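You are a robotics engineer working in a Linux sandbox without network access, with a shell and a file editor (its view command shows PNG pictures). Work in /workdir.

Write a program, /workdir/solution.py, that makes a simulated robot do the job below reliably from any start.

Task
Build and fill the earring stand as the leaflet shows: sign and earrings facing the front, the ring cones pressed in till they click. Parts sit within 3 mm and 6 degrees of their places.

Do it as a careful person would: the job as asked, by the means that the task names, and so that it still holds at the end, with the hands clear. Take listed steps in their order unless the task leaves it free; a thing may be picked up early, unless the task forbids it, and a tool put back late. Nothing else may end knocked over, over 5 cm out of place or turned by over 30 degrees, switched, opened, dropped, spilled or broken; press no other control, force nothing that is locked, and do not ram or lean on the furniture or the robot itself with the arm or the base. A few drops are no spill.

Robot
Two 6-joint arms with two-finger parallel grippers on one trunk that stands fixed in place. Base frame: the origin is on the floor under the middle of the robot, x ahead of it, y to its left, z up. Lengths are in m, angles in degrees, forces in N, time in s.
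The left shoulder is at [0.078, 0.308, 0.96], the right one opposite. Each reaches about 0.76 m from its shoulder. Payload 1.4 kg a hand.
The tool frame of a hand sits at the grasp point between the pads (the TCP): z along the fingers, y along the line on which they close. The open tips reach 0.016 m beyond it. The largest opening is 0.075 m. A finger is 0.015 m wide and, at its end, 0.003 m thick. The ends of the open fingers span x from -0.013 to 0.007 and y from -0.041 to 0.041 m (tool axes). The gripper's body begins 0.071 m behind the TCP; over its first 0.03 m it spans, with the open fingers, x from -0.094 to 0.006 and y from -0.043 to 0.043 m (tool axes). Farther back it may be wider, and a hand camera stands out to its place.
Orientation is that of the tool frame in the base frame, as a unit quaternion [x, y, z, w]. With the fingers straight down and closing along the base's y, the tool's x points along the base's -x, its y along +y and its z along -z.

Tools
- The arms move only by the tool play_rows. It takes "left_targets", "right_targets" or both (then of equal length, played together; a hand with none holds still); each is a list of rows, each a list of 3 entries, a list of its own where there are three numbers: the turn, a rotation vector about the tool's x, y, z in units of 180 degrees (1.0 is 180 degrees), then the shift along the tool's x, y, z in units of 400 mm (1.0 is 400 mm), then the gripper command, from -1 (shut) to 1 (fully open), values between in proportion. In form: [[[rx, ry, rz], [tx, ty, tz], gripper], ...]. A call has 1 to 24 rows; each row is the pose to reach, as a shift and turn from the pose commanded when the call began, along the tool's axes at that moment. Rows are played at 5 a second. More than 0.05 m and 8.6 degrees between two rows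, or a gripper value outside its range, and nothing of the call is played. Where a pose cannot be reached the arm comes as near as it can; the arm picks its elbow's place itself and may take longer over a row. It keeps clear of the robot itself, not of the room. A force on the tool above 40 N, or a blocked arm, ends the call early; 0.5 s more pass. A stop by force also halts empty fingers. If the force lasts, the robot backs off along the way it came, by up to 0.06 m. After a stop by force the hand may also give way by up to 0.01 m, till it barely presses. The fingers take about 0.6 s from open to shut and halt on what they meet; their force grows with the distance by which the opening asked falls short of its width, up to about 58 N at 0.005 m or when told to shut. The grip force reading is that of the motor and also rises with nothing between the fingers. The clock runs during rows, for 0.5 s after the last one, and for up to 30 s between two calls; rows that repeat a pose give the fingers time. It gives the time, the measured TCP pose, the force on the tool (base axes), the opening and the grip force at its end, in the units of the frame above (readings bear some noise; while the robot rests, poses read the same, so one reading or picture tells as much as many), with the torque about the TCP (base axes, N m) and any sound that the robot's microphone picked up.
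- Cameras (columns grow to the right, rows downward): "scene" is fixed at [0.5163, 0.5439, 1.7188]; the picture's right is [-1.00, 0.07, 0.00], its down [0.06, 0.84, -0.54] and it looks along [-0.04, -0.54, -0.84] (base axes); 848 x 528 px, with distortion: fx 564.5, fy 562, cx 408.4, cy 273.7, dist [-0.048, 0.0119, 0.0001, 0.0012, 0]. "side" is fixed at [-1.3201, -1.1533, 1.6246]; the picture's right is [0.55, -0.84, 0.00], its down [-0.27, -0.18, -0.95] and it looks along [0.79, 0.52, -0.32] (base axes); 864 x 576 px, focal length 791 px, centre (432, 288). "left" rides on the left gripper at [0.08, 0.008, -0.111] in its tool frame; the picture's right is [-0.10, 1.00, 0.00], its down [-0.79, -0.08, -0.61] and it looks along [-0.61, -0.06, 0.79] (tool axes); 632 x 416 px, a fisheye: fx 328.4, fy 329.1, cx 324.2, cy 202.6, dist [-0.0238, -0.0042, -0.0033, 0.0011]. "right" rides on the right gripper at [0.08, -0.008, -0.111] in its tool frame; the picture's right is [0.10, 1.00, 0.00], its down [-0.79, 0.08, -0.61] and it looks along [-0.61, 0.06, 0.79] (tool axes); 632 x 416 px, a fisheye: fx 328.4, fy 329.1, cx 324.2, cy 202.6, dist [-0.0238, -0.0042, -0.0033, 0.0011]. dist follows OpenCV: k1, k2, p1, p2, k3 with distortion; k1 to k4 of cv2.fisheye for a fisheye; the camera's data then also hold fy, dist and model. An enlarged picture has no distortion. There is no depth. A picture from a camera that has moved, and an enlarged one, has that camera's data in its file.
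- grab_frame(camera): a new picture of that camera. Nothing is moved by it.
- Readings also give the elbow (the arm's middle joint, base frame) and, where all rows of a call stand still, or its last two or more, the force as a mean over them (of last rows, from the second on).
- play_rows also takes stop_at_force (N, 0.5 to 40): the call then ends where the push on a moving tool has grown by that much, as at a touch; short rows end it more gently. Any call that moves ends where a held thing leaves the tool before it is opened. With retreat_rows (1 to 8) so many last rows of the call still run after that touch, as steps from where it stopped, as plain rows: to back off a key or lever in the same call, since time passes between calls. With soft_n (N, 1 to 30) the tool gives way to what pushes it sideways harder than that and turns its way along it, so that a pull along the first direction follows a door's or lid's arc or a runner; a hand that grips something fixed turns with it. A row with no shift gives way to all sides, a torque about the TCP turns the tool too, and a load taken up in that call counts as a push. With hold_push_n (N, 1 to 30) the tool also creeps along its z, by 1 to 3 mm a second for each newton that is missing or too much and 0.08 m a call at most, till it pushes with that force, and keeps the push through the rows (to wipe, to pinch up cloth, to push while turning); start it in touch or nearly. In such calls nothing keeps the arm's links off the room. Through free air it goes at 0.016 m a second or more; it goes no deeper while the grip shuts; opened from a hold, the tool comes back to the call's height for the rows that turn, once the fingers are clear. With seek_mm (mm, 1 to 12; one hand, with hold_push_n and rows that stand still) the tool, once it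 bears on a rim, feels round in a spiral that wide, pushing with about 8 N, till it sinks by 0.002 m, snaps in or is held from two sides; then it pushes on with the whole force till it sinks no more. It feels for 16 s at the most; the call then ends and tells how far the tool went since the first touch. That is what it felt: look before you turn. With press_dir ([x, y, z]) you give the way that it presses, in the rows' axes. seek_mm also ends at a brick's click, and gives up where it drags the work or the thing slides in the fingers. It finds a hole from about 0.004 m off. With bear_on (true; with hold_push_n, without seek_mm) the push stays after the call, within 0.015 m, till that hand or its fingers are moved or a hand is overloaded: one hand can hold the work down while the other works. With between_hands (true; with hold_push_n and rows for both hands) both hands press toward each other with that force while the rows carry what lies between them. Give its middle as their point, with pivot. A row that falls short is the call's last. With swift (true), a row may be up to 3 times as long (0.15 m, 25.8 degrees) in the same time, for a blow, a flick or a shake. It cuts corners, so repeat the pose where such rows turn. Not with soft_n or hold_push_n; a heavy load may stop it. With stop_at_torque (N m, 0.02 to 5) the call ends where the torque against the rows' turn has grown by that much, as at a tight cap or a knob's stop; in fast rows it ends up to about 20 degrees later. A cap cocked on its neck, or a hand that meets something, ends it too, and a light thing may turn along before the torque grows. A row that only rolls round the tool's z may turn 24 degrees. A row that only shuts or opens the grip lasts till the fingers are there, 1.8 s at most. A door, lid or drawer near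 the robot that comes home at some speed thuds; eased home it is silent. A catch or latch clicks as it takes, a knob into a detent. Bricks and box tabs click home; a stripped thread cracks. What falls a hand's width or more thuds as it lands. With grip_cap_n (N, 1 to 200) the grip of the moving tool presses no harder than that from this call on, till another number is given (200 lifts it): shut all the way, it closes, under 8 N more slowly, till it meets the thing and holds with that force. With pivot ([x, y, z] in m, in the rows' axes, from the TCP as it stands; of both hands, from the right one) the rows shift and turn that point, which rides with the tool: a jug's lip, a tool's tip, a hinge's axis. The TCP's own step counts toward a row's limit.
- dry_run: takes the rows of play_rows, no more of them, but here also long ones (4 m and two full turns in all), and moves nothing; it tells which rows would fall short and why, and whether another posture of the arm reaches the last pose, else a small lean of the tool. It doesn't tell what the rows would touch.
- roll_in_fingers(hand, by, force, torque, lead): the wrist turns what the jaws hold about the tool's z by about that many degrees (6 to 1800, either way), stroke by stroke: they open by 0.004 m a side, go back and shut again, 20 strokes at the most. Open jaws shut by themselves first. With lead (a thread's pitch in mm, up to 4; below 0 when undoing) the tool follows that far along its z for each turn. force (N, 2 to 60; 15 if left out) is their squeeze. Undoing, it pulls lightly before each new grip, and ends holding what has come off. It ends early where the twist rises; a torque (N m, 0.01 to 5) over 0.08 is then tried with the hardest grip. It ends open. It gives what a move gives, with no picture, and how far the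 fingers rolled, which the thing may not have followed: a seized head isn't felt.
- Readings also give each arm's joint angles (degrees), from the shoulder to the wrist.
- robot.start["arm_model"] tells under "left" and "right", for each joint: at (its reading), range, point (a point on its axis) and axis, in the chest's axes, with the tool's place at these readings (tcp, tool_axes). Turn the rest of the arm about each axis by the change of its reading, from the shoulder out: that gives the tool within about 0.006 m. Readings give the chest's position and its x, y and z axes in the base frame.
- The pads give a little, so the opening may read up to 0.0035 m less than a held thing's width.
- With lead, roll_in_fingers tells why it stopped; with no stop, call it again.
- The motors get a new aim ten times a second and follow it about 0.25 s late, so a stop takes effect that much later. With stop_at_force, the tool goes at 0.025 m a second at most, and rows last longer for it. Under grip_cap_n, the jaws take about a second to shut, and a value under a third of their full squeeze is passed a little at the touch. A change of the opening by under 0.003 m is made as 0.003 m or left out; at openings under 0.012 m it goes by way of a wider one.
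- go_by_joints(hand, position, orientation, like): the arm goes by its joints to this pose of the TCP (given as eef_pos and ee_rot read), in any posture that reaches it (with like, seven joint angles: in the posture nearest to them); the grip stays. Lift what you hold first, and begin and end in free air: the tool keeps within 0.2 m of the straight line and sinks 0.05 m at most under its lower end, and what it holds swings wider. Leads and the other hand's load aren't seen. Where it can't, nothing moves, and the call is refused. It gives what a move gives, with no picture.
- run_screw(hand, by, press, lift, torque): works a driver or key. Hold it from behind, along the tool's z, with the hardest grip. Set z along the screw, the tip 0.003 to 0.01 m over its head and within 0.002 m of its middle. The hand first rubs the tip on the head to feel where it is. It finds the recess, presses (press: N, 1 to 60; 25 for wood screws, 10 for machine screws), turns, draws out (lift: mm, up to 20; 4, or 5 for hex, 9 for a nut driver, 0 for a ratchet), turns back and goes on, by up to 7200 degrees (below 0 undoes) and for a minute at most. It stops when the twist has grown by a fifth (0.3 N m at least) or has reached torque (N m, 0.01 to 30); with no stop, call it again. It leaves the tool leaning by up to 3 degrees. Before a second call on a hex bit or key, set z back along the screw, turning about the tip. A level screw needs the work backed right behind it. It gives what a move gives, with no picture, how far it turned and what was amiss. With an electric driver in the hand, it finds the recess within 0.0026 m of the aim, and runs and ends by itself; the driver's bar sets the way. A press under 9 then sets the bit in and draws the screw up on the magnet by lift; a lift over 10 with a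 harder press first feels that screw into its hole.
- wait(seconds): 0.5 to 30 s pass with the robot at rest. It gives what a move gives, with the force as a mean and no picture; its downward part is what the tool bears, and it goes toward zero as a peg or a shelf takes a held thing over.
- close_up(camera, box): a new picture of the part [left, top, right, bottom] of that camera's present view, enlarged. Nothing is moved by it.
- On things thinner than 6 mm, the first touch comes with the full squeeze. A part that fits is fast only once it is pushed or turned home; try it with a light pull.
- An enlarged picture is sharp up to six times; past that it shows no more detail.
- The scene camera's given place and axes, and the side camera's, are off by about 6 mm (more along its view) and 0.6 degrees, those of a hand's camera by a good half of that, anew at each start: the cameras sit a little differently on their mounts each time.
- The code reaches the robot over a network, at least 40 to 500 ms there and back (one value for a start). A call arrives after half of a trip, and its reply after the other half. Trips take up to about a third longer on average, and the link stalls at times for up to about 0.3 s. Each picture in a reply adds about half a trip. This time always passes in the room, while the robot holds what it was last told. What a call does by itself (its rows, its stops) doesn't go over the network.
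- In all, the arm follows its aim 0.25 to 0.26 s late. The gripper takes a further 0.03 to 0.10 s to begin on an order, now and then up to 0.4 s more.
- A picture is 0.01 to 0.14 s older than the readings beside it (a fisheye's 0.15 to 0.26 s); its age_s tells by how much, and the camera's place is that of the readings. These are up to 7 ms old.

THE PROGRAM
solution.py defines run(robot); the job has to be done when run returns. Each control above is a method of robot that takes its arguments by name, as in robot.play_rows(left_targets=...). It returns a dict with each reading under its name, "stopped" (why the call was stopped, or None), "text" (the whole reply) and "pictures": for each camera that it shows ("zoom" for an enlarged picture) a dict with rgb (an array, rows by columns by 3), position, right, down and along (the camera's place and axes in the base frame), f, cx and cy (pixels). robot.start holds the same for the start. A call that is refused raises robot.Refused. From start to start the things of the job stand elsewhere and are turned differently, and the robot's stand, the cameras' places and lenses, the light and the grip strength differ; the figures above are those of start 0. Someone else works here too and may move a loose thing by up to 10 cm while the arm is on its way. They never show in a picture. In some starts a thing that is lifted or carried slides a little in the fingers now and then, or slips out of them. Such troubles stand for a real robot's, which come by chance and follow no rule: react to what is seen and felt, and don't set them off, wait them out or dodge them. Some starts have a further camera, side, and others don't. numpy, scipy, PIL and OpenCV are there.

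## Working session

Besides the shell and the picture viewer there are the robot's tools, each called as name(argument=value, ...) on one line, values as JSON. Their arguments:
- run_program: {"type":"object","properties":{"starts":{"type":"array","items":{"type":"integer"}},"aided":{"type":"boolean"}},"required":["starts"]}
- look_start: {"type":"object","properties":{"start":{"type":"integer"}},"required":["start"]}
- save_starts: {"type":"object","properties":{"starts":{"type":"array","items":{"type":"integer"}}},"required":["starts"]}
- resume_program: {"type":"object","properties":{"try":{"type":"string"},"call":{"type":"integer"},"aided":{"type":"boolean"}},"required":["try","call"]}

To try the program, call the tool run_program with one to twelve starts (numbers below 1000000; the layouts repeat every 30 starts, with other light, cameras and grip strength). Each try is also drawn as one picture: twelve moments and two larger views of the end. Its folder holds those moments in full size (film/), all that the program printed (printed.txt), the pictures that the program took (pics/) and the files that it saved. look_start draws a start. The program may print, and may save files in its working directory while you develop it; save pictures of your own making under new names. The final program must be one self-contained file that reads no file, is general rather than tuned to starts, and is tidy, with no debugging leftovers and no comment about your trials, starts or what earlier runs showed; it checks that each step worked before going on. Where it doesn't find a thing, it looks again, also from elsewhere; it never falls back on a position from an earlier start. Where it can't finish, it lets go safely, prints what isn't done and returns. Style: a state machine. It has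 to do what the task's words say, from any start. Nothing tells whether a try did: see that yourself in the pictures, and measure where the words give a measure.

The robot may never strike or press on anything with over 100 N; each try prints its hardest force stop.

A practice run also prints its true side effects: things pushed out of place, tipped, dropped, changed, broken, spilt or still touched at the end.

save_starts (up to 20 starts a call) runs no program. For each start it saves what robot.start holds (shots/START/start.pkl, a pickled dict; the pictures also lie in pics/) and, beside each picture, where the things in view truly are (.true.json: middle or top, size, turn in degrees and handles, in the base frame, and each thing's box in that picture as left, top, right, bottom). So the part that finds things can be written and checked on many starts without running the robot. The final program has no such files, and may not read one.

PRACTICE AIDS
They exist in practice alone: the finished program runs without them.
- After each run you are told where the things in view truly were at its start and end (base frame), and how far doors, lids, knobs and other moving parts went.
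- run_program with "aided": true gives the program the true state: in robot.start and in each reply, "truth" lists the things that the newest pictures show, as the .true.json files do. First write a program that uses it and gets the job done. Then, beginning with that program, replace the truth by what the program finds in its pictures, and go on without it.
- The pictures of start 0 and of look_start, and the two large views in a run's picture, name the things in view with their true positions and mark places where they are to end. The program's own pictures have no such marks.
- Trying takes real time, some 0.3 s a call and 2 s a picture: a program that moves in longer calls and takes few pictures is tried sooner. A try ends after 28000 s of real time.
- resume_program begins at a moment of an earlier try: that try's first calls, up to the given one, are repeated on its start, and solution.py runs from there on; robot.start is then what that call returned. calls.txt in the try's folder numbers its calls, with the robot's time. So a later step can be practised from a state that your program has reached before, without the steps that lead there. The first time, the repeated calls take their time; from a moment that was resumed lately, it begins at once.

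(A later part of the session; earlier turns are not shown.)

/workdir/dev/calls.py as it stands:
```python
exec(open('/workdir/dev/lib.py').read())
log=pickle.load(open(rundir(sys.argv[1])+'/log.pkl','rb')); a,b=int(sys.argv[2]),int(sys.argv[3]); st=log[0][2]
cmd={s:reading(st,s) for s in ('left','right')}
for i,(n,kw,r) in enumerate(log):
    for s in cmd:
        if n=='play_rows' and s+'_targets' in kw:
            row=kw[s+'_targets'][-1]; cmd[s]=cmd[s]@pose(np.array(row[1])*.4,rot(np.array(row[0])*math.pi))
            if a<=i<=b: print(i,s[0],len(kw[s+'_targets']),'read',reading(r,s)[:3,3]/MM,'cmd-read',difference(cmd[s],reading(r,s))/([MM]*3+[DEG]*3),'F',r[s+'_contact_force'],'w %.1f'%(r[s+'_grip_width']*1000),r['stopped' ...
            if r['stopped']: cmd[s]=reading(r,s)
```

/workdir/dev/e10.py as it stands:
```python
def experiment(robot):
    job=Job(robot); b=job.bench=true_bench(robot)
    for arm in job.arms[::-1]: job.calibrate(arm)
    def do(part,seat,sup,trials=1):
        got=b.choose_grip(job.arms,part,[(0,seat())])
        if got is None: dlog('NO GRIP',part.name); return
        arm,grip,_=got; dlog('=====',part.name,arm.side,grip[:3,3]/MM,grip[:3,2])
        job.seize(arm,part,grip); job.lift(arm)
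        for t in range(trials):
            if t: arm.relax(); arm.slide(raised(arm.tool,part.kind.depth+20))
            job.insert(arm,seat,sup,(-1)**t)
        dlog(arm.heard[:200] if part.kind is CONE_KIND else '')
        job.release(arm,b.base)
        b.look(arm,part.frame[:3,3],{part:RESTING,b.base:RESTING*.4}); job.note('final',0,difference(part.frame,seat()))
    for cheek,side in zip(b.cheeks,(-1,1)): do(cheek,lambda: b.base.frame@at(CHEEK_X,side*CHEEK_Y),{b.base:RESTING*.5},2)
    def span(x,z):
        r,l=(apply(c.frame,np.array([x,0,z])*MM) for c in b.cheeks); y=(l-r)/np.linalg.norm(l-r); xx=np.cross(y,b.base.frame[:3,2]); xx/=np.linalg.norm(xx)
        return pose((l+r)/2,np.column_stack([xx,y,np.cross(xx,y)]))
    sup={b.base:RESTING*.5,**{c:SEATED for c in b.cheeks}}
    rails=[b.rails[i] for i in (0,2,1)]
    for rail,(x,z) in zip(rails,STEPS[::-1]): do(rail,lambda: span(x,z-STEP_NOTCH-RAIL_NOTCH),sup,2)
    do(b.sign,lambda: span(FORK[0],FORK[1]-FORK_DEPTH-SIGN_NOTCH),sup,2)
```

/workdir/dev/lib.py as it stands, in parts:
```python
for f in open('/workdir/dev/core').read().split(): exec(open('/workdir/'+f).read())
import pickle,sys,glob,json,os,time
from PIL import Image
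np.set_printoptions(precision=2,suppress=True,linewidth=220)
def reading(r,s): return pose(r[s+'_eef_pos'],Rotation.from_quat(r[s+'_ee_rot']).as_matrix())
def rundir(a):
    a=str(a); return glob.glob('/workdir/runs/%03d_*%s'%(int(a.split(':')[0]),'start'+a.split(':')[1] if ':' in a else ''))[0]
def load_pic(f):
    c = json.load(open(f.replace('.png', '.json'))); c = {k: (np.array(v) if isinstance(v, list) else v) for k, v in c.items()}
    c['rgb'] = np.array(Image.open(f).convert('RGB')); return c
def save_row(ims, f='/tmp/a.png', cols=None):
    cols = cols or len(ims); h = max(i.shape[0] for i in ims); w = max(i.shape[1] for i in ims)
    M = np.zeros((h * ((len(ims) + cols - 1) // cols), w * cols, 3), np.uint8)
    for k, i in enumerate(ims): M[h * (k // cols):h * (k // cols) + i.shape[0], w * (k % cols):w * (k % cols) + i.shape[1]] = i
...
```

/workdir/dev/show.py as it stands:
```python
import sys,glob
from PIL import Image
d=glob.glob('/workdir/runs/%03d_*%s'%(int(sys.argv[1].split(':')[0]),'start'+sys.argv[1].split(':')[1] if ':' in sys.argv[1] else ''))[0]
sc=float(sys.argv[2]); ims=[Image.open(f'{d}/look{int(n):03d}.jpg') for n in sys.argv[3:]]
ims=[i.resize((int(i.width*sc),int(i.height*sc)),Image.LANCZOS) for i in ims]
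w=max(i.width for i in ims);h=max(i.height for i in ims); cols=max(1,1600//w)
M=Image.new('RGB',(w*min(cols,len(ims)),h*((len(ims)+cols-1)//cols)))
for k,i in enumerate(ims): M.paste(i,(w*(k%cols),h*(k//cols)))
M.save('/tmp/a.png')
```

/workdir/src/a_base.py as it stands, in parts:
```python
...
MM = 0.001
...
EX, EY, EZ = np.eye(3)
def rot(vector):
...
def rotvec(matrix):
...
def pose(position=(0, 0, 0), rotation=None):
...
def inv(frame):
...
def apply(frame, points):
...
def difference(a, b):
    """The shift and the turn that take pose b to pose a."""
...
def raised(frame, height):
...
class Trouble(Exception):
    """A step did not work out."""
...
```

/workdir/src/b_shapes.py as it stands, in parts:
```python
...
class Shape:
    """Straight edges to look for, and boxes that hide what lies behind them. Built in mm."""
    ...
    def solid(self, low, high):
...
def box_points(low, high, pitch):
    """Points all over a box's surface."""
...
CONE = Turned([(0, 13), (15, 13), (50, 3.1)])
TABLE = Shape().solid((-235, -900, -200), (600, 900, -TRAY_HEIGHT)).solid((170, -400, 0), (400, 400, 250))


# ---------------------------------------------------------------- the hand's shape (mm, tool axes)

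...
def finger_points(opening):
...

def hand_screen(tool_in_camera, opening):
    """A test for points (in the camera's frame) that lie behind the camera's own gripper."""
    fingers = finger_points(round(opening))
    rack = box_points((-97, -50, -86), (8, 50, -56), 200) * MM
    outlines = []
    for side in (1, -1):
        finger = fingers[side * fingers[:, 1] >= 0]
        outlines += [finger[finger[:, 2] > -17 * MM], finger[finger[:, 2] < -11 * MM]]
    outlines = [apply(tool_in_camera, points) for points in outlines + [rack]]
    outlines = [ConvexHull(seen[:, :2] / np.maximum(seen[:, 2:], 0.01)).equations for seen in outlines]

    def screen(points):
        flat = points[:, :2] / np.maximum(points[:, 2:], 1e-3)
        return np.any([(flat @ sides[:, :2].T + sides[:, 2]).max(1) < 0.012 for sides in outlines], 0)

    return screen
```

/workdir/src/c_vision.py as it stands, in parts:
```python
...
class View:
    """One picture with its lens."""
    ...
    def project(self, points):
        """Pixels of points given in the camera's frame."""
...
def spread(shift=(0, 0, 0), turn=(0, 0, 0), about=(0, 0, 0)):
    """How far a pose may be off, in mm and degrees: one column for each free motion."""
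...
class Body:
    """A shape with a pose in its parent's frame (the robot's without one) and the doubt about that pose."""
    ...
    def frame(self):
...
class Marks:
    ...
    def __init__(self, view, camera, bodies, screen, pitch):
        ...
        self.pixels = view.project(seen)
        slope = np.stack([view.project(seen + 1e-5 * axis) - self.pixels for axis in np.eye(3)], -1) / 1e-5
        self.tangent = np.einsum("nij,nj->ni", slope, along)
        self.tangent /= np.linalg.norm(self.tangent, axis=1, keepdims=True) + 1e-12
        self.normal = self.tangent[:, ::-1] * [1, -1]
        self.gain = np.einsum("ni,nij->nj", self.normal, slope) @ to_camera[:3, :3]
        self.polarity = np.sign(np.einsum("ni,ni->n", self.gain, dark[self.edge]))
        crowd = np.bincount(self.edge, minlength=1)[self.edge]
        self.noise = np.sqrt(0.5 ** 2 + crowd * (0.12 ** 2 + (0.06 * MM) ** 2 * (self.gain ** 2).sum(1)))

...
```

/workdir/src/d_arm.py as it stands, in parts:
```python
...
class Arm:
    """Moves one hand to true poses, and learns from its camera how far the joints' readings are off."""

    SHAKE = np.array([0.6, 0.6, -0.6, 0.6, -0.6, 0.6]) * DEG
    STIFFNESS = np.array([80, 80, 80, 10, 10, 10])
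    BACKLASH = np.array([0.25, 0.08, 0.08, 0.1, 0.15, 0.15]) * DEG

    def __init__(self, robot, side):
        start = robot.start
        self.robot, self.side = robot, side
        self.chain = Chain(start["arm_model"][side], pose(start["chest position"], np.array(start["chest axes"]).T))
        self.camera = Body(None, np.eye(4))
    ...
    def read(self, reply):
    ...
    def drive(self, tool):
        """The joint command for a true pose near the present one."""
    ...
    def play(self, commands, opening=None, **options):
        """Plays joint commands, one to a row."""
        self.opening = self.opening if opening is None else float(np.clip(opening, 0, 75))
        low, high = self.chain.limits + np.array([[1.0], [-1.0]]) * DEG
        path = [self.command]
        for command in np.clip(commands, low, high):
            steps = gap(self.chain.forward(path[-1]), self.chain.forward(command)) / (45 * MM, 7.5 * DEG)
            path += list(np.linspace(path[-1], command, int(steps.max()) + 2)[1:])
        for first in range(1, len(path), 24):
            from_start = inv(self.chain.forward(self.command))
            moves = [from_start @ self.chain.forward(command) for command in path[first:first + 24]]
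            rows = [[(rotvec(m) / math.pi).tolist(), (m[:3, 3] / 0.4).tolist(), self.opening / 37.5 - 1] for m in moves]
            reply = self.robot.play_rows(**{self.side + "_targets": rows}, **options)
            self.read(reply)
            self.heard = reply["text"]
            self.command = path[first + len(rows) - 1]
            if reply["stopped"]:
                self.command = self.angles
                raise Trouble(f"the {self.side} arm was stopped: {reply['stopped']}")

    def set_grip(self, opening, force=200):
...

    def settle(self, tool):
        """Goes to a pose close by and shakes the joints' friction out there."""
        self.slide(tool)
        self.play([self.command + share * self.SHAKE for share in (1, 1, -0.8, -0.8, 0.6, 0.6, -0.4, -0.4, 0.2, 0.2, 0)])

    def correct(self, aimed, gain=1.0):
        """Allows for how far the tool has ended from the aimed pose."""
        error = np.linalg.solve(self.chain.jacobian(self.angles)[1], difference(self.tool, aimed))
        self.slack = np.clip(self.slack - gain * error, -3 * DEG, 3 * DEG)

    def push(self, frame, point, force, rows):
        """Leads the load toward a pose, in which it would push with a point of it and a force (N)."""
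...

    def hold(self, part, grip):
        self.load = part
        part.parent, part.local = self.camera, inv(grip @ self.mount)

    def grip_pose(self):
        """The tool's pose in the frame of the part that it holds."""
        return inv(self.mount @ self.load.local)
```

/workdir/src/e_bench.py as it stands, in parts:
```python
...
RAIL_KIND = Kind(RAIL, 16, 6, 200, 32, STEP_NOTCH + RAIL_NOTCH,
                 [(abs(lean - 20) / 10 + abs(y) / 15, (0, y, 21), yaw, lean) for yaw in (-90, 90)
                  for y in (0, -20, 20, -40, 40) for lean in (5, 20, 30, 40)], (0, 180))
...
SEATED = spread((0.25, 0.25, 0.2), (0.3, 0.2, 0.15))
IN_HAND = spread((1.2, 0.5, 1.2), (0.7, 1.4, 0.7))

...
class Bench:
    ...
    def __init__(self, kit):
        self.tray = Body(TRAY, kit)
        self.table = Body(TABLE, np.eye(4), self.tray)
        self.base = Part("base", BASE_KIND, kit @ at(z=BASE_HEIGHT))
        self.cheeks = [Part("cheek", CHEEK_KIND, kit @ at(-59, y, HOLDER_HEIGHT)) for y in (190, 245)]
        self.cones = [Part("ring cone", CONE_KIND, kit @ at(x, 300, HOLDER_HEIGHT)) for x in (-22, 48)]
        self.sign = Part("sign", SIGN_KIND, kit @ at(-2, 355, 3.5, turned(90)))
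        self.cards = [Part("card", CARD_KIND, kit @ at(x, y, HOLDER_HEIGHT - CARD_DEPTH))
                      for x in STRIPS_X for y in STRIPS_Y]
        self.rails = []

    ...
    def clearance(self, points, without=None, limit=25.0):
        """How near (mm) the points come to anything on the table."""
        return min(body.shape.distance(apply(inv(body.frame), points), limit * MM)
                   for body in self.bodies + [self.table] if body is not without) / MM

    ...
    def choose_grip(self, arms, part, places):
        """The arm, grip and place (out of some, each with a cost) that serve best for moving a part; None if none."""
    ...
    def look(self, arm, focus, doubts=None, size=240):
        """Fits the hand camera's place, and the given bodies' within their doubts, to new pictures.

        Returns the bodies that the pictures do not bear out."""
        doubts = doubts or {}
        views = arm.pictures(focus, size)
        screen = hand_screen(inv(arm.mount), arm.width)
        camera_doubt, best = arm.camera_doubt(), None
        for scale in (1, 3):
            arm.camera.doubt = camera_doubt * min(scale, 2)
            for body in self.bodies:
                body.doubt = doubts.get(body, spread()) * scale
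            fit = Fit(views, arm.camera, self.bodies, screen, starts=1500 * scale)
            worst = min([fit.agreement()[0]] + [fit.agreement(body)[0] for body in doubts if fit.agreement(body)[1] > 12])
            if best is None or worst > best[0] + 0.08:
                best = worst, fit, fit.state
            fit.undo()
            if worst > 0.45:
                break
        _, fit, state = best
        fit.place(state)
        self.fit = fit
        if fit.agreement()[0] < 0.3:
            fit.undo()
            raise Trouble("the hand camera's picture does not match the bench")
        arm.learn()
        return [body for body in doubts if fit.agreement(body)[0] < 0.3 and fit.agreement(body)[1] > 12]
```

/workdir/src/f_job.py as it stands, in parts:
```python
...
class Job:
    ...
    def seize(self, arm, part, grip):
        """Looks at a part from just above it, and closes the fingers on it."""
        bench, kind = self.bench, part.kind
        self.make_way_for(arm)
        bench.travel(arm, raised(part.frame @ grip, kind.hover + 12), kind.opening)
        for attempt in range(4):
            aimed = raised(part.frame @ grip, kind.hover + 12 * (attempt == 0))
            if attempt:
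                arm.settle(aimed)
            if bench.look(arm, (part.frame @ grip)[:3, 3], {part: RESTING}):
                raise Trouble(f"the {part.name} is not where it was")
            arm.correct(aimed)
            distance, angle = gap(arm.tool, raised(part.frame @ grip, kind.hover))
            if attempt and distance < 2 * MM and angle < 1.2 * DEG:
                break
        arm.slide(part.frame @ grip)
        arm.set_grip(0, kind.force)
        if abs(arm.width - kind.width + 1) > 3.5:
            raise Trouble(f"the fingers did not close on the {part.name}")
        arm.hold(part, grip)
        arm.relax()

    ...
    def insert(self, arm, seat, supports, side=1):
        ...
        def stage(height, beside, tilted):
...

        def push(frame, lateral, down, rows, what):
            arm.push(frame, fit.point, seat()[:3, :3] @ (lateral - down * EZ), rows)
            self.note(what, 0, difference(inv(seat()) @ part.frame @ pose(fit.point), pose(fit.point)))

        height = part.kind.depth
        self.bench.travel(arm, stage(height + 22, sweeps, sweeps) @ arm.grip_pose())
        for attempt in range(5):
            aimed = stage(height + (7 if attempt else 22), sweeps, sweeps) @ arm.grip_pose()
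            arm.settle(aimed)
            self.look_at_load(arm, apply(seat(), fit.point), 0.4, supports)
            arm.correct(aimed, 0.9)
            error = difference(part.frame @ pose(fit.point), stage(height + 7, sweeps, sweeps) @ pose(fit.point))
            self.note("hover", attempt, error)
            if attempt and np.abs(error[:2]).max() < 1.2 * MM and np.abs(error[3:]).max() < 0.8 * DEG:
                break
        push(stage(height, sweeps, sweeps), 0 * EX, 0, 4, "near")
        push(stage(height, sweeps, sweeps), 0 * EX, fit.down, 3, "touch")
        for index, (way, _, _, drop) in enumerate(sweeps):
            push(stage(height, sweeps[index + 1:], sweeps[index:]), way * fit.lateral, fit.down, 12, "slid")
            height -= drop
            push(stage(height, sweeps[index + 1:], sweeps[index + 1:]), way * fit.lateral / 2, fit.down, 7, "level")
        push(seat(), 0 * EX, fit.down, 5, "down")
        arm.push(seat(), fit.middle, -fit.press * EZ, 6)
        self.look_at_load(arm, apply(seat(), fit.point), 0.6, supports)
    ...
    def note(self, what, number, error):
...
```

```bash
cd /workdir; python3 dev/calls.py 16 155 186 | cut -c1-260; grep ' look' runs/016_start4/log.txt | sed -n 22,36p
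```

```text
156 l 24 read [ 240.   449.1 1002.9] cmd-read [-0.85 -0.45 -1.08 -0.35 -0.01  0.  ] F [2.4, 1.6, 1.2] w 24.3  
157 l 6 read [ 194.5  453.6 1003.8] cmd-read [-0.21 -0.26 -0.8  -0.38 -0.06  0.03] F [1.2, 0.5, 1.4] w 24.3  
158 r 24 read [445.7 -37.9 977.1] cmd-read [ 0.66  0.64  0.13  0.22 -0.14 -0.09] F [1.5, 0.0, 0.7] w 27.6  
159 r 21 read [219.3 253.9 835.5] cmd-read [ 0.2  -0.2  -3.78 -0.12  0.02 -0.42] F [0.1, 0.4, 0.7] w 27.6  
162 r 6 read [220.5 258.1 814.9] cmd-read [-0.42 -0.5  -2.88 -0.22  0.29 -0.19] F [1.3, 7.1, -1.0] w 27.6  
163 r 11 read [219.7 256.4 808.7] cmd-read [ 0.38  1.2   3.32  0.18 -0.23  0.19] F [0.4, 0.9, -0.6] w 27.6  
166 r 3 read [217.9 252.7 812. ] cmd-read [-0.69  1.19  7.23  0.52 -0.38  0.27] F [-0.2, 1.0, 0.1] w 27.6  
167 r 11 read [215.7 252.3 814.3] cmd-read [ 1.51  1.59  4.93  0.67 -0.05 -0.05] F [-0.7, -3.0, -0.4] w 27.6  
170 r 8 read [218.  255.2 792.1] cmd-read [-0.36  0.19 -3.66  0.15  0.01 -0.05] F [0.0, -1.0, 0.4] w 27.6  
171 r 4 read [218.  256.  792.2] cmd-read [-0.36 -0.61 -3.76 -0.12  0.12 -0.02] F [0.0, 1.3, 1.4] w 14.8  
172 r 2 read [217.3 255.6 792.7] cmd-read [ 0.5   2.87  4.28  0.72 -0.27  0.05] F [0.1, 0.8, -0.2] w 14.8  
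173 r 9 read [217.1 253.7 821.1] cmd-read [ 0.25  3.71  9.14  0.83 -0.34  0.01] F [0.4, 0.9, -0.9] w 14.8  
176 r 24 read [183.3 253.7 885. ] cmd-read [ 212.72 -296.47   26.93   -6.89    7.94   17.26] F [7.4, 4.7, -0.5] w 15.0  ['right hand out of reach, approached as far as the arm can: row 10 (row 10: the arm would meet the other arm; short by 0.016 m and 0.0 degr
177 r 7 read [215.  231.9 880.3] cmd-read [ 255.67 -276.02   31.36   -5.66    2.41   16.55] F [0.1, 2.3, 0.2] w 14.8  
178 r 24 read [207.7 281.9 877.4] cmd-read [ 50.71 -95.73  11.77   1.5   -0.17   4.57] F [-0.4, -5.9, -1.1] w 14.8  ['right hand out of reach, approached as far as the arm can: row 2 (row 2: the arm is stretched; short by 0.024 m and 1.0 degrees)']
179 r 24 read [263.  205.4 885.4] cmd-read [ 60.83 -90.48  10.17   1.85  -0.19   5.05] F [2.8, 6.3, 0.5] w 14.8  
180 r 24 read [322.3 130.6 893.9] cmd-read [ 66.89 -86.57   8.48   1.69   0.06   4.98] F [2.9, 3.6, 0.1] w 14.8  
181 r 24 read [382.1  54.1 903.9] cmd-read [ 72.29 -80.64   5.82   1.65   0.08   5.1 ] F [-1.4, -0.2, -1.0] w 14.8  
182 r 6 read [396.4  36.2 909.2] cmd-read [ 74.28 -80.31   2.47   1.46   0.14   5.25] F [-4.1, -2.2, -2.3] w 14.8  
183 r 11 read [396.9  34.5 907.4] cmd-read [ 73.78 -78.61   4.27   1.39  -0.15   4.76] F [0.9, 0.7, 0.4] w 14.8  
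186 r 24 read [392.8  34.7 894.1] cmd-read [ 73.37 -81.93   4.83   1.39  -0.04   4.92] F [5.0, 4.1, 0.3] w 14.8  
[107]      look022 l 0.62/776 cam 0.7 0.3 cheek 0.51/234 moved 0.4 0.1 base 0.73/217 moved 1.3 0.1 0.3s
[111]      look023 l 0.67/756 cam 0.8 0.1 cheek 0.71/245 moved 3.1 1.7 base 0.74/188 moved 0.1 0.3 0.2s
[115]      look024 l 0.67/761 cam 0.9 0.2 cheek 0.69/240 moved 0.8 0.6 base 0.74/199 moved 0.2 0.1 0.3s
[119]      look025 l 0.69/764 cam 1.4 0.1 cheek 0.72/240 moved 0.2 0.1 base 0.76/194 moved 0.0 0.0 0.2s
[129]      look026 l 0.64/641 cam 2.4 0.6 cheek 0.74/164 moved 0.4 0.2 base 0.67/193 moved 0.1 0.3 0.3s
[136]      look027 l 0.68/728 cam 1.2 0.2 cheek 0.71/238 moved 0.3 0.2 base 0.71/160 moved 0.1 0.2 0.3s
[140]      look028 l 0.68/708 cam 0.6 0.1 cheek 0.71/238 moved 0.0 0.1 base 0.72/156 moved 0.3 0.2 0.2s
[150]      look029 l 0.64/638 cam 1.7 0.2 cheek 0.74/165 moved 0.3 0.1 base 0.67/190 moved 0.1 0.1 0.2s
[155]      look030 l 0.65/760 cam 1.0 0.3 cheek 0.69/326 moved 3.2 0.8 base 0.67/175 moved 0.2 0.1 0.3s
[161]      look031 r 0.73/656 cam 5.9 0.9 rail 0.79/317 moved 1.9 0.5 0.3s
[165]      look032 r 0.74/666 cam 1.5 0.0 rail 0.79/368 moved 0.5 0.1 0.3s
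[169]      look033 r 0.74/669 cam 1.8 0.3 rail 0.80/357 moved 0.2 0.0 0.2s
[175]      look034 r 0.62/574 cam 1.2 0.2 rail 0.53/287 moved 5.2 2.2 0.2s
[185]      look035 r 0.74/795 cam 1.9 0.6 rail 0.62/176 moved 0.4 0.2 base 0.72/62 moved 0.5 0.1 cheek 0.00/0 moved 0.0 0.0 cheek 0.73/239 moved 0.7 0.4 0.3s
[190]      look036 r 0.74/752 cam 0.5 0.2 rail 0.63/175 moved 0.3 0.2 base 0.74/73 moved 0.2 0.1 cheek 0.00/0 moved 0.0 0.0 cheek 0.74/202 moved 0.2 0.1 0.2s
```

View /workdir/runs/016_start4/film.png

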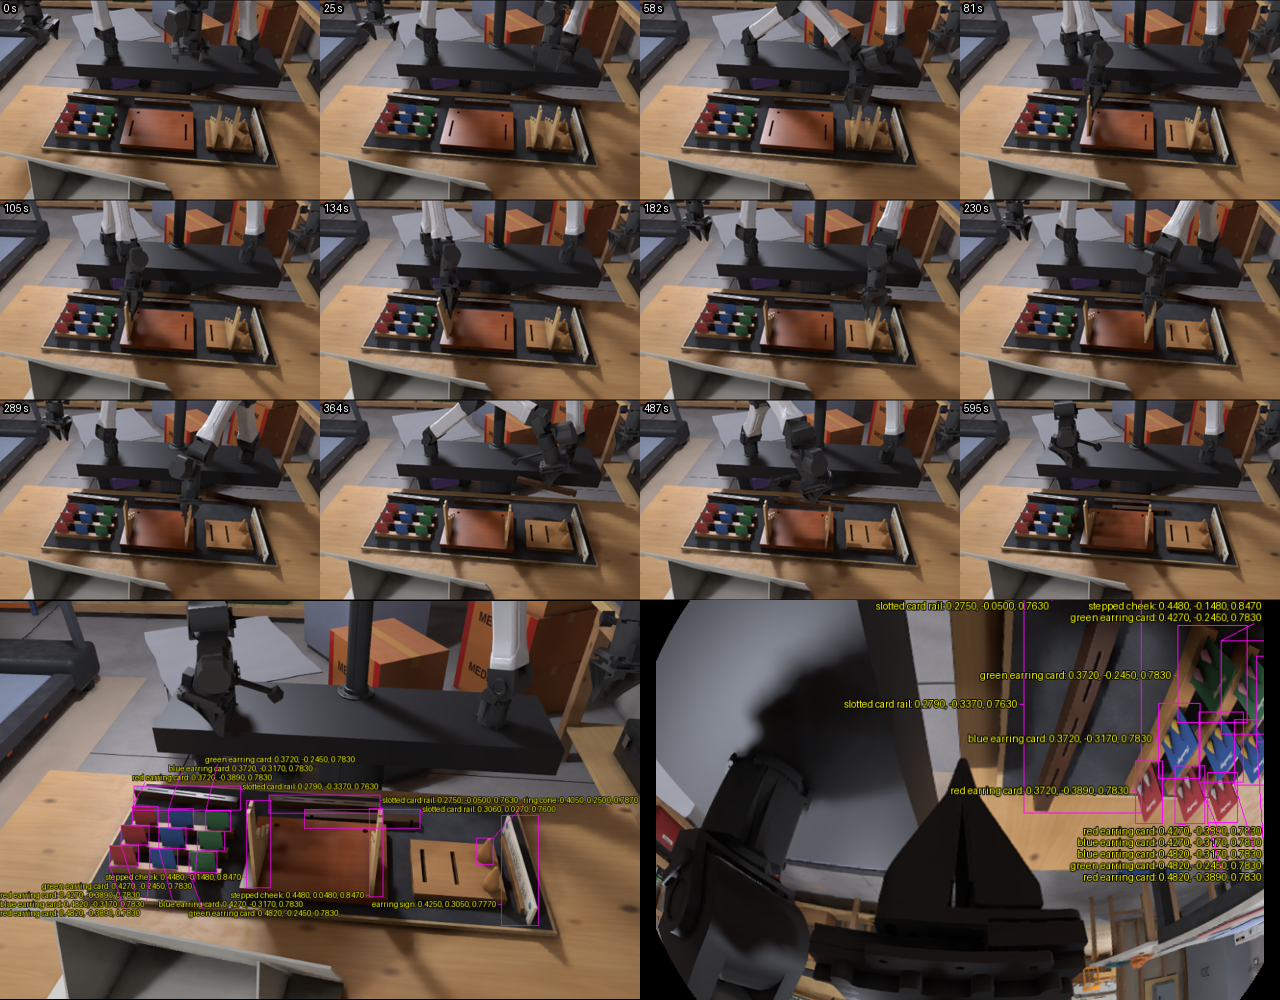

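```bash
cd /workdir; cat > /tmp/t.py <<'E'
exec(open('/workdir/dev/lib.py').read())
v=View(load_pic('start0/pics/000_scene.png'))
from scipy.optimize import least_squares
def bp(px,z):
    r=least_squares(lambda xy: v.project(apply(inv(v.frame),np.r_[xy,z]))-px,[0.2,0]); return r.x.round(3)
for z in (0.86,0.88,0.90,0.92):
    print(z,[bp(np.array(p),z) for p in ((531,121),(638,108),(803,497),(594,152),(690,266))])
log=pickle.load(open(rundir(16)+'/log.pkl','rb')); r=log[176][2]; print({k:v for k,v in r.items() if k not in('truth','pictures')})
E
python3 /tmp/t.py
```

```text
0.86 [array([ 0.18, -0.38]), array([-0.07, -0.41]), array([-0.07,  0.43]), array([ 0.06, -0.28]), array([-0.04,  0.02])]
0.88 [array([ 0.19, -0.36]), array([-0.06, -0.38]), array([-0.06,  0.43]), array([ 0.07, -0.26]), array([-0.03,  0.03])]
0.9 [array([ 0.19, -0.34]), array([-0.04, -0.36]), array([-0.05,  0.44]), array([ 0.08, -0.24]), array([-0.01,  0.04])]
0.92 [array([ 0.2 , -0.31]), array([-0.03, -0.34]), array([-0.03,  0.44]), array([ 0.1 , -0.22]), array([-0.  ,  0.06])]
{'stopped': None, 'text': "t: 353.9\nleft_eef_pos: [0.1937, 0.4536, 1.0037]\nleft_ee_rot: [0.035, 0.995, 0.016, 0.094]\nleft_contact_force: [-0.3, -0.7, -0.2]\nleft_wrist_torque: [0.03, 0.05, -0.02]\nleft_grip_width: 0.0243\nleft_gripper_force: 0.1\nleft_joint angles: [-45.1, -16.4, 0.0, 112.2, 75.5, 83.4, -48.6]\nleft_elbow: [0.021, 0.2611, 1.2131]\nright_eef_pos: [0.1833, 0.2537, 0.885]\nright_ee_rot: [-0.57, 0.764, 0.153, 0.263]\nright_contact_force: [7.4, 4.7, -0.5]\nright_wrist_torque: [-0.03, -0.05, 0.63]\nright_grip_width: 0.015\nright_gripper_force: 53.8\nright_joint angles: [79.2, 48.0, 0.0, 62.6, 34.7, 97.0, 3.6]\nright_elbow: [0.0999, -0.088, 1.1371]\nright hand out of reach, approached as far as the arm can: row 10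 (row 10: the arm would meet the other arm; short by 0.016 m and 0.0 degrees)\nright joints allow a turn about the tool's z of: [110.0, 0.0]\nchest position: [0.0001, 0.0001, 0.9601]\nchest axes: [[1.0, 0.0, 0.0], [0.0, 1.0, 0.0], [0.0, 0.0, 1.0]]", 't': 353.9, 'left_eef_pos': [0.1937, 0.4536, 1.0037], 'left_ee_rot': [0.035, 0.995, 0.016, 0.094], 'left_contact_force': [-0.3, -0.7, -0.2], 'left_wrist_torque': [0.03, 0.05, -0.02], 'left_grip_width': 0.0243, 'left_gripper_force': 0.1, 'left_joint angles': [-45.1, -16.4, 0.0, 112.2, 75.5, 83.4, -48.6], 'left_elbow': [0.021, 0.2611, 1.2131], 'right_eef_pos': [0.1833, 0.2537, 0.885], 'right_ee_rot': [-0.57, 0.764, 0.153, 0.263], 'right_contact_force': [7.4, 4.7, -0.5], 'right_wrist_torque': [-0.03, -0.05, 0.63], 'right_grip_width': 0.015, 'right_gripper_force': 53.8, 'right_joint angles': [79.2, 48.0, 0.0, 62.6, 34.7, 97.0, 3.6], 'right_elbow': [0.0999, -0.088, 1.1371], 'right hand out of reach, approached as far as the arm can': 'row 10 (row 10: the arm would meet the other arm; short by 0.016 m and 0.0 degrees)', "right joints allow a turn about the tool's z of": [110.0, 0.0], 'chest position': [0.0001, 0.0001, 0.9601], 'chest axes': [[1.0, 0.0, 0.0], [0.0, 1.0, 0.0], [0.0, 0.0, 1.0]]}
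```

```bash
cd /workdir; grep ' look' runs/016_start4/log.txt | sed -n 5,21p; python3 dev/show.py 16 1.25 12 16 17
```

```text
[17]      look005 r 0.66/940 cam 5.2 0.6 cheek 0.66/342 moved 0.5 0.4 0.3s
[21]      look006 r 0.65/957 cam 0.7 0.1 cheek 0.64/359 moved 0.3 0.2 0.3s
[25]      look007 r 0.63/940 cam 0.7 0.0 cheek 0.62/349 moved 0.6 0.2 0.3s
[31]      look008 r 0.62/835 cam 1.4 0.0 cheek 0.51/220 moved 3.4 1.1 0.2s
[36]      look009 r 0.69/619 cam 2.6 0.3 cheek 0.60/220 moved 1.5 1.5 base 0.75/184 moved 0.3 0.1 0.3s
[40]      look010 r 0.67/615 cam 0.4 0.1 cheek 0.61/223 moved 0.3 0.2 base 0.72/182 moved 0.2 0.0 0.2s
[44]      look011 r 0.68/617 cam 0.8 0.1 cheek 0.62/223 moved 0.1 0.1 base 0.73/186 moved 0.2 0.1 0.2s
[54]      look012 r 0.67/599 cam 2.6 0.5 cheek 0.62/171 moved 1.5 0.7 base 0.67/206 moved 0.3 0.1 0.3s
[61]      look013 r 0.70/674 cam 2.2 0.3 cheek 0.60/221 moved 0.3 0.2 base 0.77/211 moved 0.3 0.1 0.2s
[65]      look014 r 0.69/646 cam 1.6 0.2 cheek 0.63/221 moved 0.1 0.1 base 0.74/201 moved 0.1 0.0 0.2s
[69]      look015 r 0.69/656 cam 1.0 0.2 cheek 0.63/220 moved 0.1 0.1 base 0.73/209 moved 0.1 0.1 0.2s
[79]      look016 r 0.67/603 cam 1.4 0.2 cheek 0.62/164 moved 0.9 0.2 base 0.68/215 moved 0.2 0.2 0.2s
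[84]      look017 r 0.73/647 cam 1.3 0.1 cheek 0.74/350 moved 0.7 0.6 base 0.70/162 moved 0.2 0.3 0.3s
[88]      look018 l 0.69/833 cam 6.8 0.7 cheek 0.71/323 moved 0.6 0.4 0.3s
[92]      look019 l 0.67/850 cam 0.5 0.1 cheek 0.67/326 moved 0.2 0.3 0.2s
[96]      look020 l 0.67/859 cam 0.9 0.2 cheek 0.67/331 moved 0.1 0.1 0.2s
[102]      look021 l 0.62/757 cam 0.5 0.1 cheek 0.49/231 moved 3.0 2.7 0.2s
```

View /tmp/a.png

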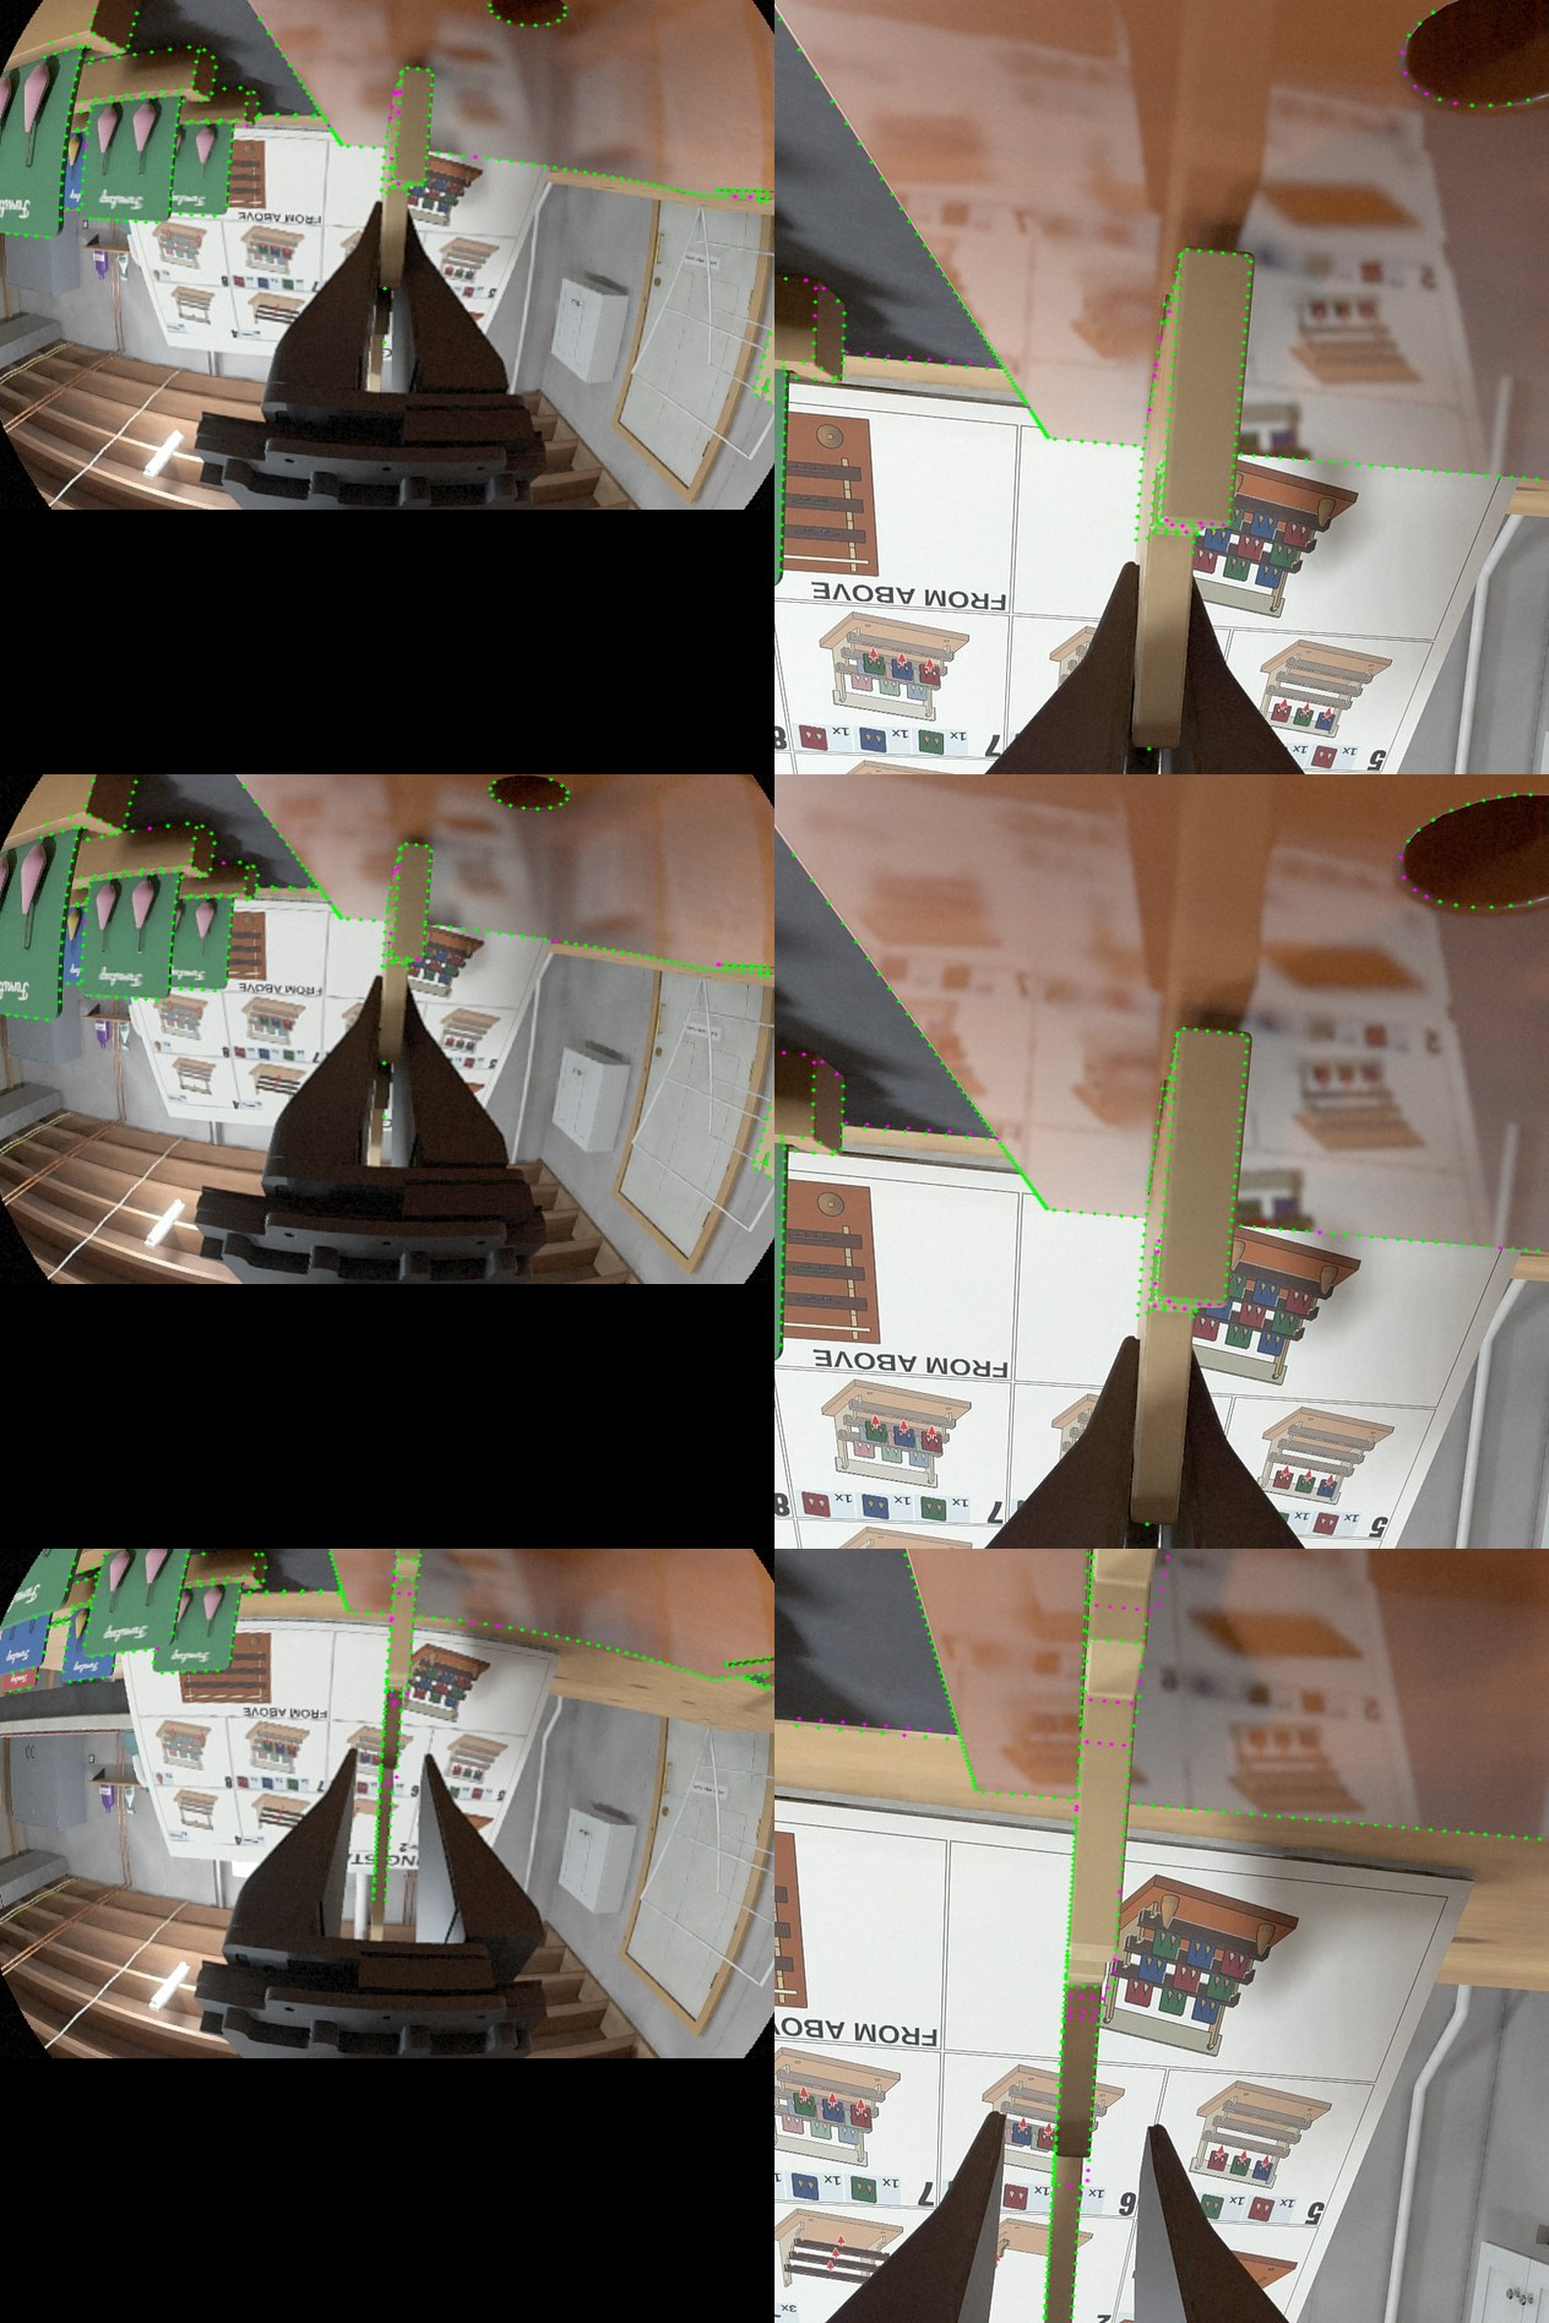

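```bash
cd /workdir; cat > dev/ed.py <<'E'
def sub(f,a,b,n=1):
    f='/workdir/src/'+f if not f.startswith('dev/') else '/workdir/'+f
    s=open(f).read(); assert a in s,(f,a); open(f,'w').write(s.replace(a,b,n))
def cut(f,a,b,new):
    f='/workdir/src/'+f; s=open(f).read(); i=s.index(a); j=s.index(b,i+1) if b else len(s); open(f,'w').write(s[:i]+new+s[j:])
E
python3 - <<'E'
exec(open('/workdir/dev/ed.py').read())
cut('b_shapes.py','def hand_screen',None,'''def hand_screen(tool_in_camera, opening):
    """A test for points (in the camera's frame) that the camera's own gripper hides."""
    fingers = finger_points(round(opening))
    pieces = [box_points((-97, -50, -86), (8, 50, -56), 200) * MM]
    for side in (1, -1):
        finger = fingers[side * fingers[:, 1] >= 0]
        pieces += [finger[finger[:, 2] > -17 * MM], finger[finger[:, 2] < -11 * MM]]
    hulls = [ConvexHull(apply(tool_in_camera, points)).equations for points in pieces]

    def screen(points):
        result = np.zeros(len(points), bool)
        for planes in hulls:
            rate = points @ planes[:, :3].T + 1e-12
            share = (1.3 * MM - planes[:, 3]) / rate
            result |= np.where(rate < 0, share, 0).max(1) < np.where(rate > 0, share, 1).min(1)
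        return result

    return screen
''')
sub('b_shapes.py','''(400, 400, 250))
''','''(400, 400, 250))
TRUNK = Shape().solid((-90, -435, 760), (172, 435, 850)).solid((-45, -45, 850), (45, 45, 1700))
TRUNK.solid((20, 250, 850), (135, 365, 1250)).solid((20, -365, 850), (135, -250, 1250))
''')
sub('c_vision.py','(0.06 * MM)','(0.1 * MM)')
cut('d_arm.py','    def settle(','    def correct(','''    def land(self, tool, height=12.0):
        """Comes down onto a pose; each joint arrives from the same side every time, so that it repeats well."""
        above = self.drive(raised(tool, height))
        swing = [above + share * self.SWING for share in (0, 0, 1, 1, 1, 0.7, 0.45, 0.25, 0.1, 0)]
        self.play(swing + [self.drive(raised(tool, z)) for z in np.linspace(height, 0, 9)[1:]])

''')
sub('d_arm.py','SHAKE = np.array([0.6, 0.6, -0.6, 0.6, -0.6, 0.6])','SWING = np.array([1.1, 0, 0, 0, 1.2, 1.2])')
sub('d_arm.py','''            if reply["stopped"]:
                self.command = self.angles
                raise Trouble(f"the {self.side} arm was stopped: {reply['stopped']}")
''','''            if reply["stopped"] or "out of reach" in reply["text"]:
                self.command = self.angles
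                raise Trouble(f"the {self.side} arm fell short: {reply['stopped'] or 'out of reach'}")
''')
cut('d_arm.py','    def hold(','    def grip_pose','''    def hold(self, part, grip):
        """Takes a part on: the fingers have centred it, but along them it sits where the hand happened to be."""
        off = inv(part.frame @ grip) @ self.tool
        grip = grip @ pose(off[:3, 3] * [1, 0, 1], rot(rotvec(off) * EY))
        self.load = part
        part.parent, part.local = self.camera, inv(grip @ self.mount)

''')
sub('e_bench.py','''        self.table = Body(TABLE, np.eye(4), self.tray)
''','''        self.furniture = [Body(TABLE, np.eye(4), self.tray), Body(TRUNK, np.eye(4))]
''')
sub('e_bench.py','self.bodies + [self.table]','self.bodies + self.furniture')
sub('e_bench.py','''        for scale in (1, 3):
            arm.camera.doubt = camera_doubt * min(scale, 2)''','''        for scale in (1, 3, 8):
            arm.camera.doubt = camera_doubt * min(scale, 1.5)''')
sub('e_bench.py','starts=1500 * scale)','starts=1500 * min(scale, 4))')
sub('e_bench.py','worst > best[0] + 0.08','worst > best[0] + 0.06')
sub('e_bench.py','''            if worst > 0.45:
''','''            if best[0] > (0.72 if scale == 1 and doubts else 0.5):
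''')
sub('e_bench.py','IN_HAND = spread((1.2, 0.5, 1.2), (0.7, 1.4, 0.7))','IN_HAND = spread((1.0, 0.3, 1.0), (0.5, 0.7, 0.5))')
sub('f_job.py','arm.settle(aimed)\n            if bench.look','arm.land(aimed)\n            if bench.look')
sub('f_job.py','''            arm.settle(aimed)
            self.look_at_load''','''            if attempt:
                arm.land(aimed)
            self.look_at_load''')
sub('f_job.py','''        push(stage(height, sweeps, sweeps), 0 * EX, 0, 4, "near")''','''        push(stage(height - 1.5, sweeps, sweeps), 0 * EX, 0, 7, "near")''')
sub('f_job.py','(7 if attempt else 22)','(6 if attempt else 22)')
sub('f_job.py','stage(height + 7, sweeps','stage(height + 6, sweeps')
sub('dev/e10.py',"job.note('final',0,difference(part.frame,seat()))","job.note('final',0,difference(part.frame,seat())); part.local=inv(b.base.frame)@seat()")
sub('dev/e10.py',"b.choose_grip(job.arms,part","b.choose_grip(job.arms if part.kind is not RAIL_KIND or abs(part.frame[1,3])<.2 else [job.arms[int(part.frame[1,3]<0)]],part")
sub('dev/e10.py',"rails=[b.rails[i] for i in (0,2,1)]","rails=[b.rails[i] for i in (1,2,0)]")
E
dev/mk.sh $(cat dev/core) src/dev.py dev/e10.py
```

```text
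(no output)
```

run_program(starts=[4], aided=true)

```text
start 4: the program ran to its end; ended at 435 s after 189 calls; force stops 0; side effects: stand rail is still touched; picture: runs/017_start4/film.png
truly, at the start (base frame, m): stepped cheek middle [0.438, 0.14, 0.843], turned -90.0 degrees; stepped cheek middle [0.438, 0.195, 0.843], turned -90.0 degrees; slotted card rail middle [0.225, 0.243, 0.763], turned 74.0 degrees; slotted card rail middle [0.275, -0.05, 0.763], turned -90.0 degrees; slotted card rail middle [0.279, -0.337, 0.763], turned 85.0 degrees; earring sign middle [0.425, 0.305, 0.777], turned 0.0 degrees; red earring card middle [0.372, -0.389, 0.783], turned -90.0 degrees; blue earring card middle [0.372, -0.317, 0.783], turned -90.0 degrees; green earring card middle [0.372, -0.245, 0.783], turned -90.0 degrees; green earring card middle [0.427, -0.245, 0.783], turned -90.0 degrees; red earring card middle [0.427, -0.389, 0.783], turned -90.0 degrees; blue earring card middle [0.427, -0.317, 0.783], turned -90.0 degrees; blue earring card middle [0.482, -0.317, 0.783], turned -90.0 degrees; green earring card middle [0.482, -0.245, 0.783], turned -90.0 degrees; red earring card middle [0.482, -0.389, 0.783], turned -90.0 degrees; ring cone middle [0.405, 0.25, 0.787], turned -90.0 degrees
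truly, at the end (base frame, m): stepped cheek middle [0.449, -0.148, 0.847], turned -90.0 degrees; stepped cheek middle [0.449, 0.048, 0.847], turned -90.0 degrees; slotted card rail middle [0.225, 0.243, 0.763], turned 74.0 degrees; slotted card rail middle [0.463, -0.061, 0.87], turned -82.0 degrees; slotted card rail middle [0.279, -0.337, 0.763], turned 85.0 degrees; earring sign middle [0.425, 0.305, 0.777], turned 0.0 degrees; red earring card middle [0.372, -0.389, 0.783], turned -90.0 degrees; blue earring card middle [0.372, -0.317, 0.783], turned -90.0 degrees; green earring card middle [0.372, -0.245, 0.783], turned -90.0 degrees; green earring card middle [0.427, -0.245, 0.783], turned -90.0 degrees; red earring card middle [0.427, -0.389, 0.783], turned -90.0 degrees; blue earring card middle [0.427, -0.317, 0.783], turned -90.0 degrees; blue earring card middle [0.482, -0.317, 0.783], turned -90.0 degrees; green earring card middle [0.482, -0.245, 0.783], turned -90.0 degrees; red earring card middle [0.482, -0.389, 0.783], turned -90.0 degrees; ring cone middle [0.405, 0.25, 0.787], turned -90.0 degrees
da: span(x,z-STEP_NOTCH-RAIL_NOTCH),sup,2)
                                              ~~^^^^^^^^^^^^^^^^^^^^^^^^^^^^^^^^^^^^^^^^^^^^^^^^^^^^
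  File "solution.py", line 1159, in do
    job.insert(arm,seat,sup,(-1)**t)
    ~~~~~~~~~~^^^^^^^^^^^^^^^^^^^^^^
  File "solution.py", line 1073, in insert
    self.look_at_load(arm, apply(seat(), fit.point), 0.4, supports)
    ~~~~~~~~~~~~~~~~~^^^^^^^^^^^^^^^^^^^^^^^^^^^^^^^^^^^^^^^^^^^^^^
  File "solution.py", line 1026, in look_at_load
    raise Trouble(f"the {part.name} is not seen in the hand")
<run_path>.Trouble: the rail is not seen in the hand
```

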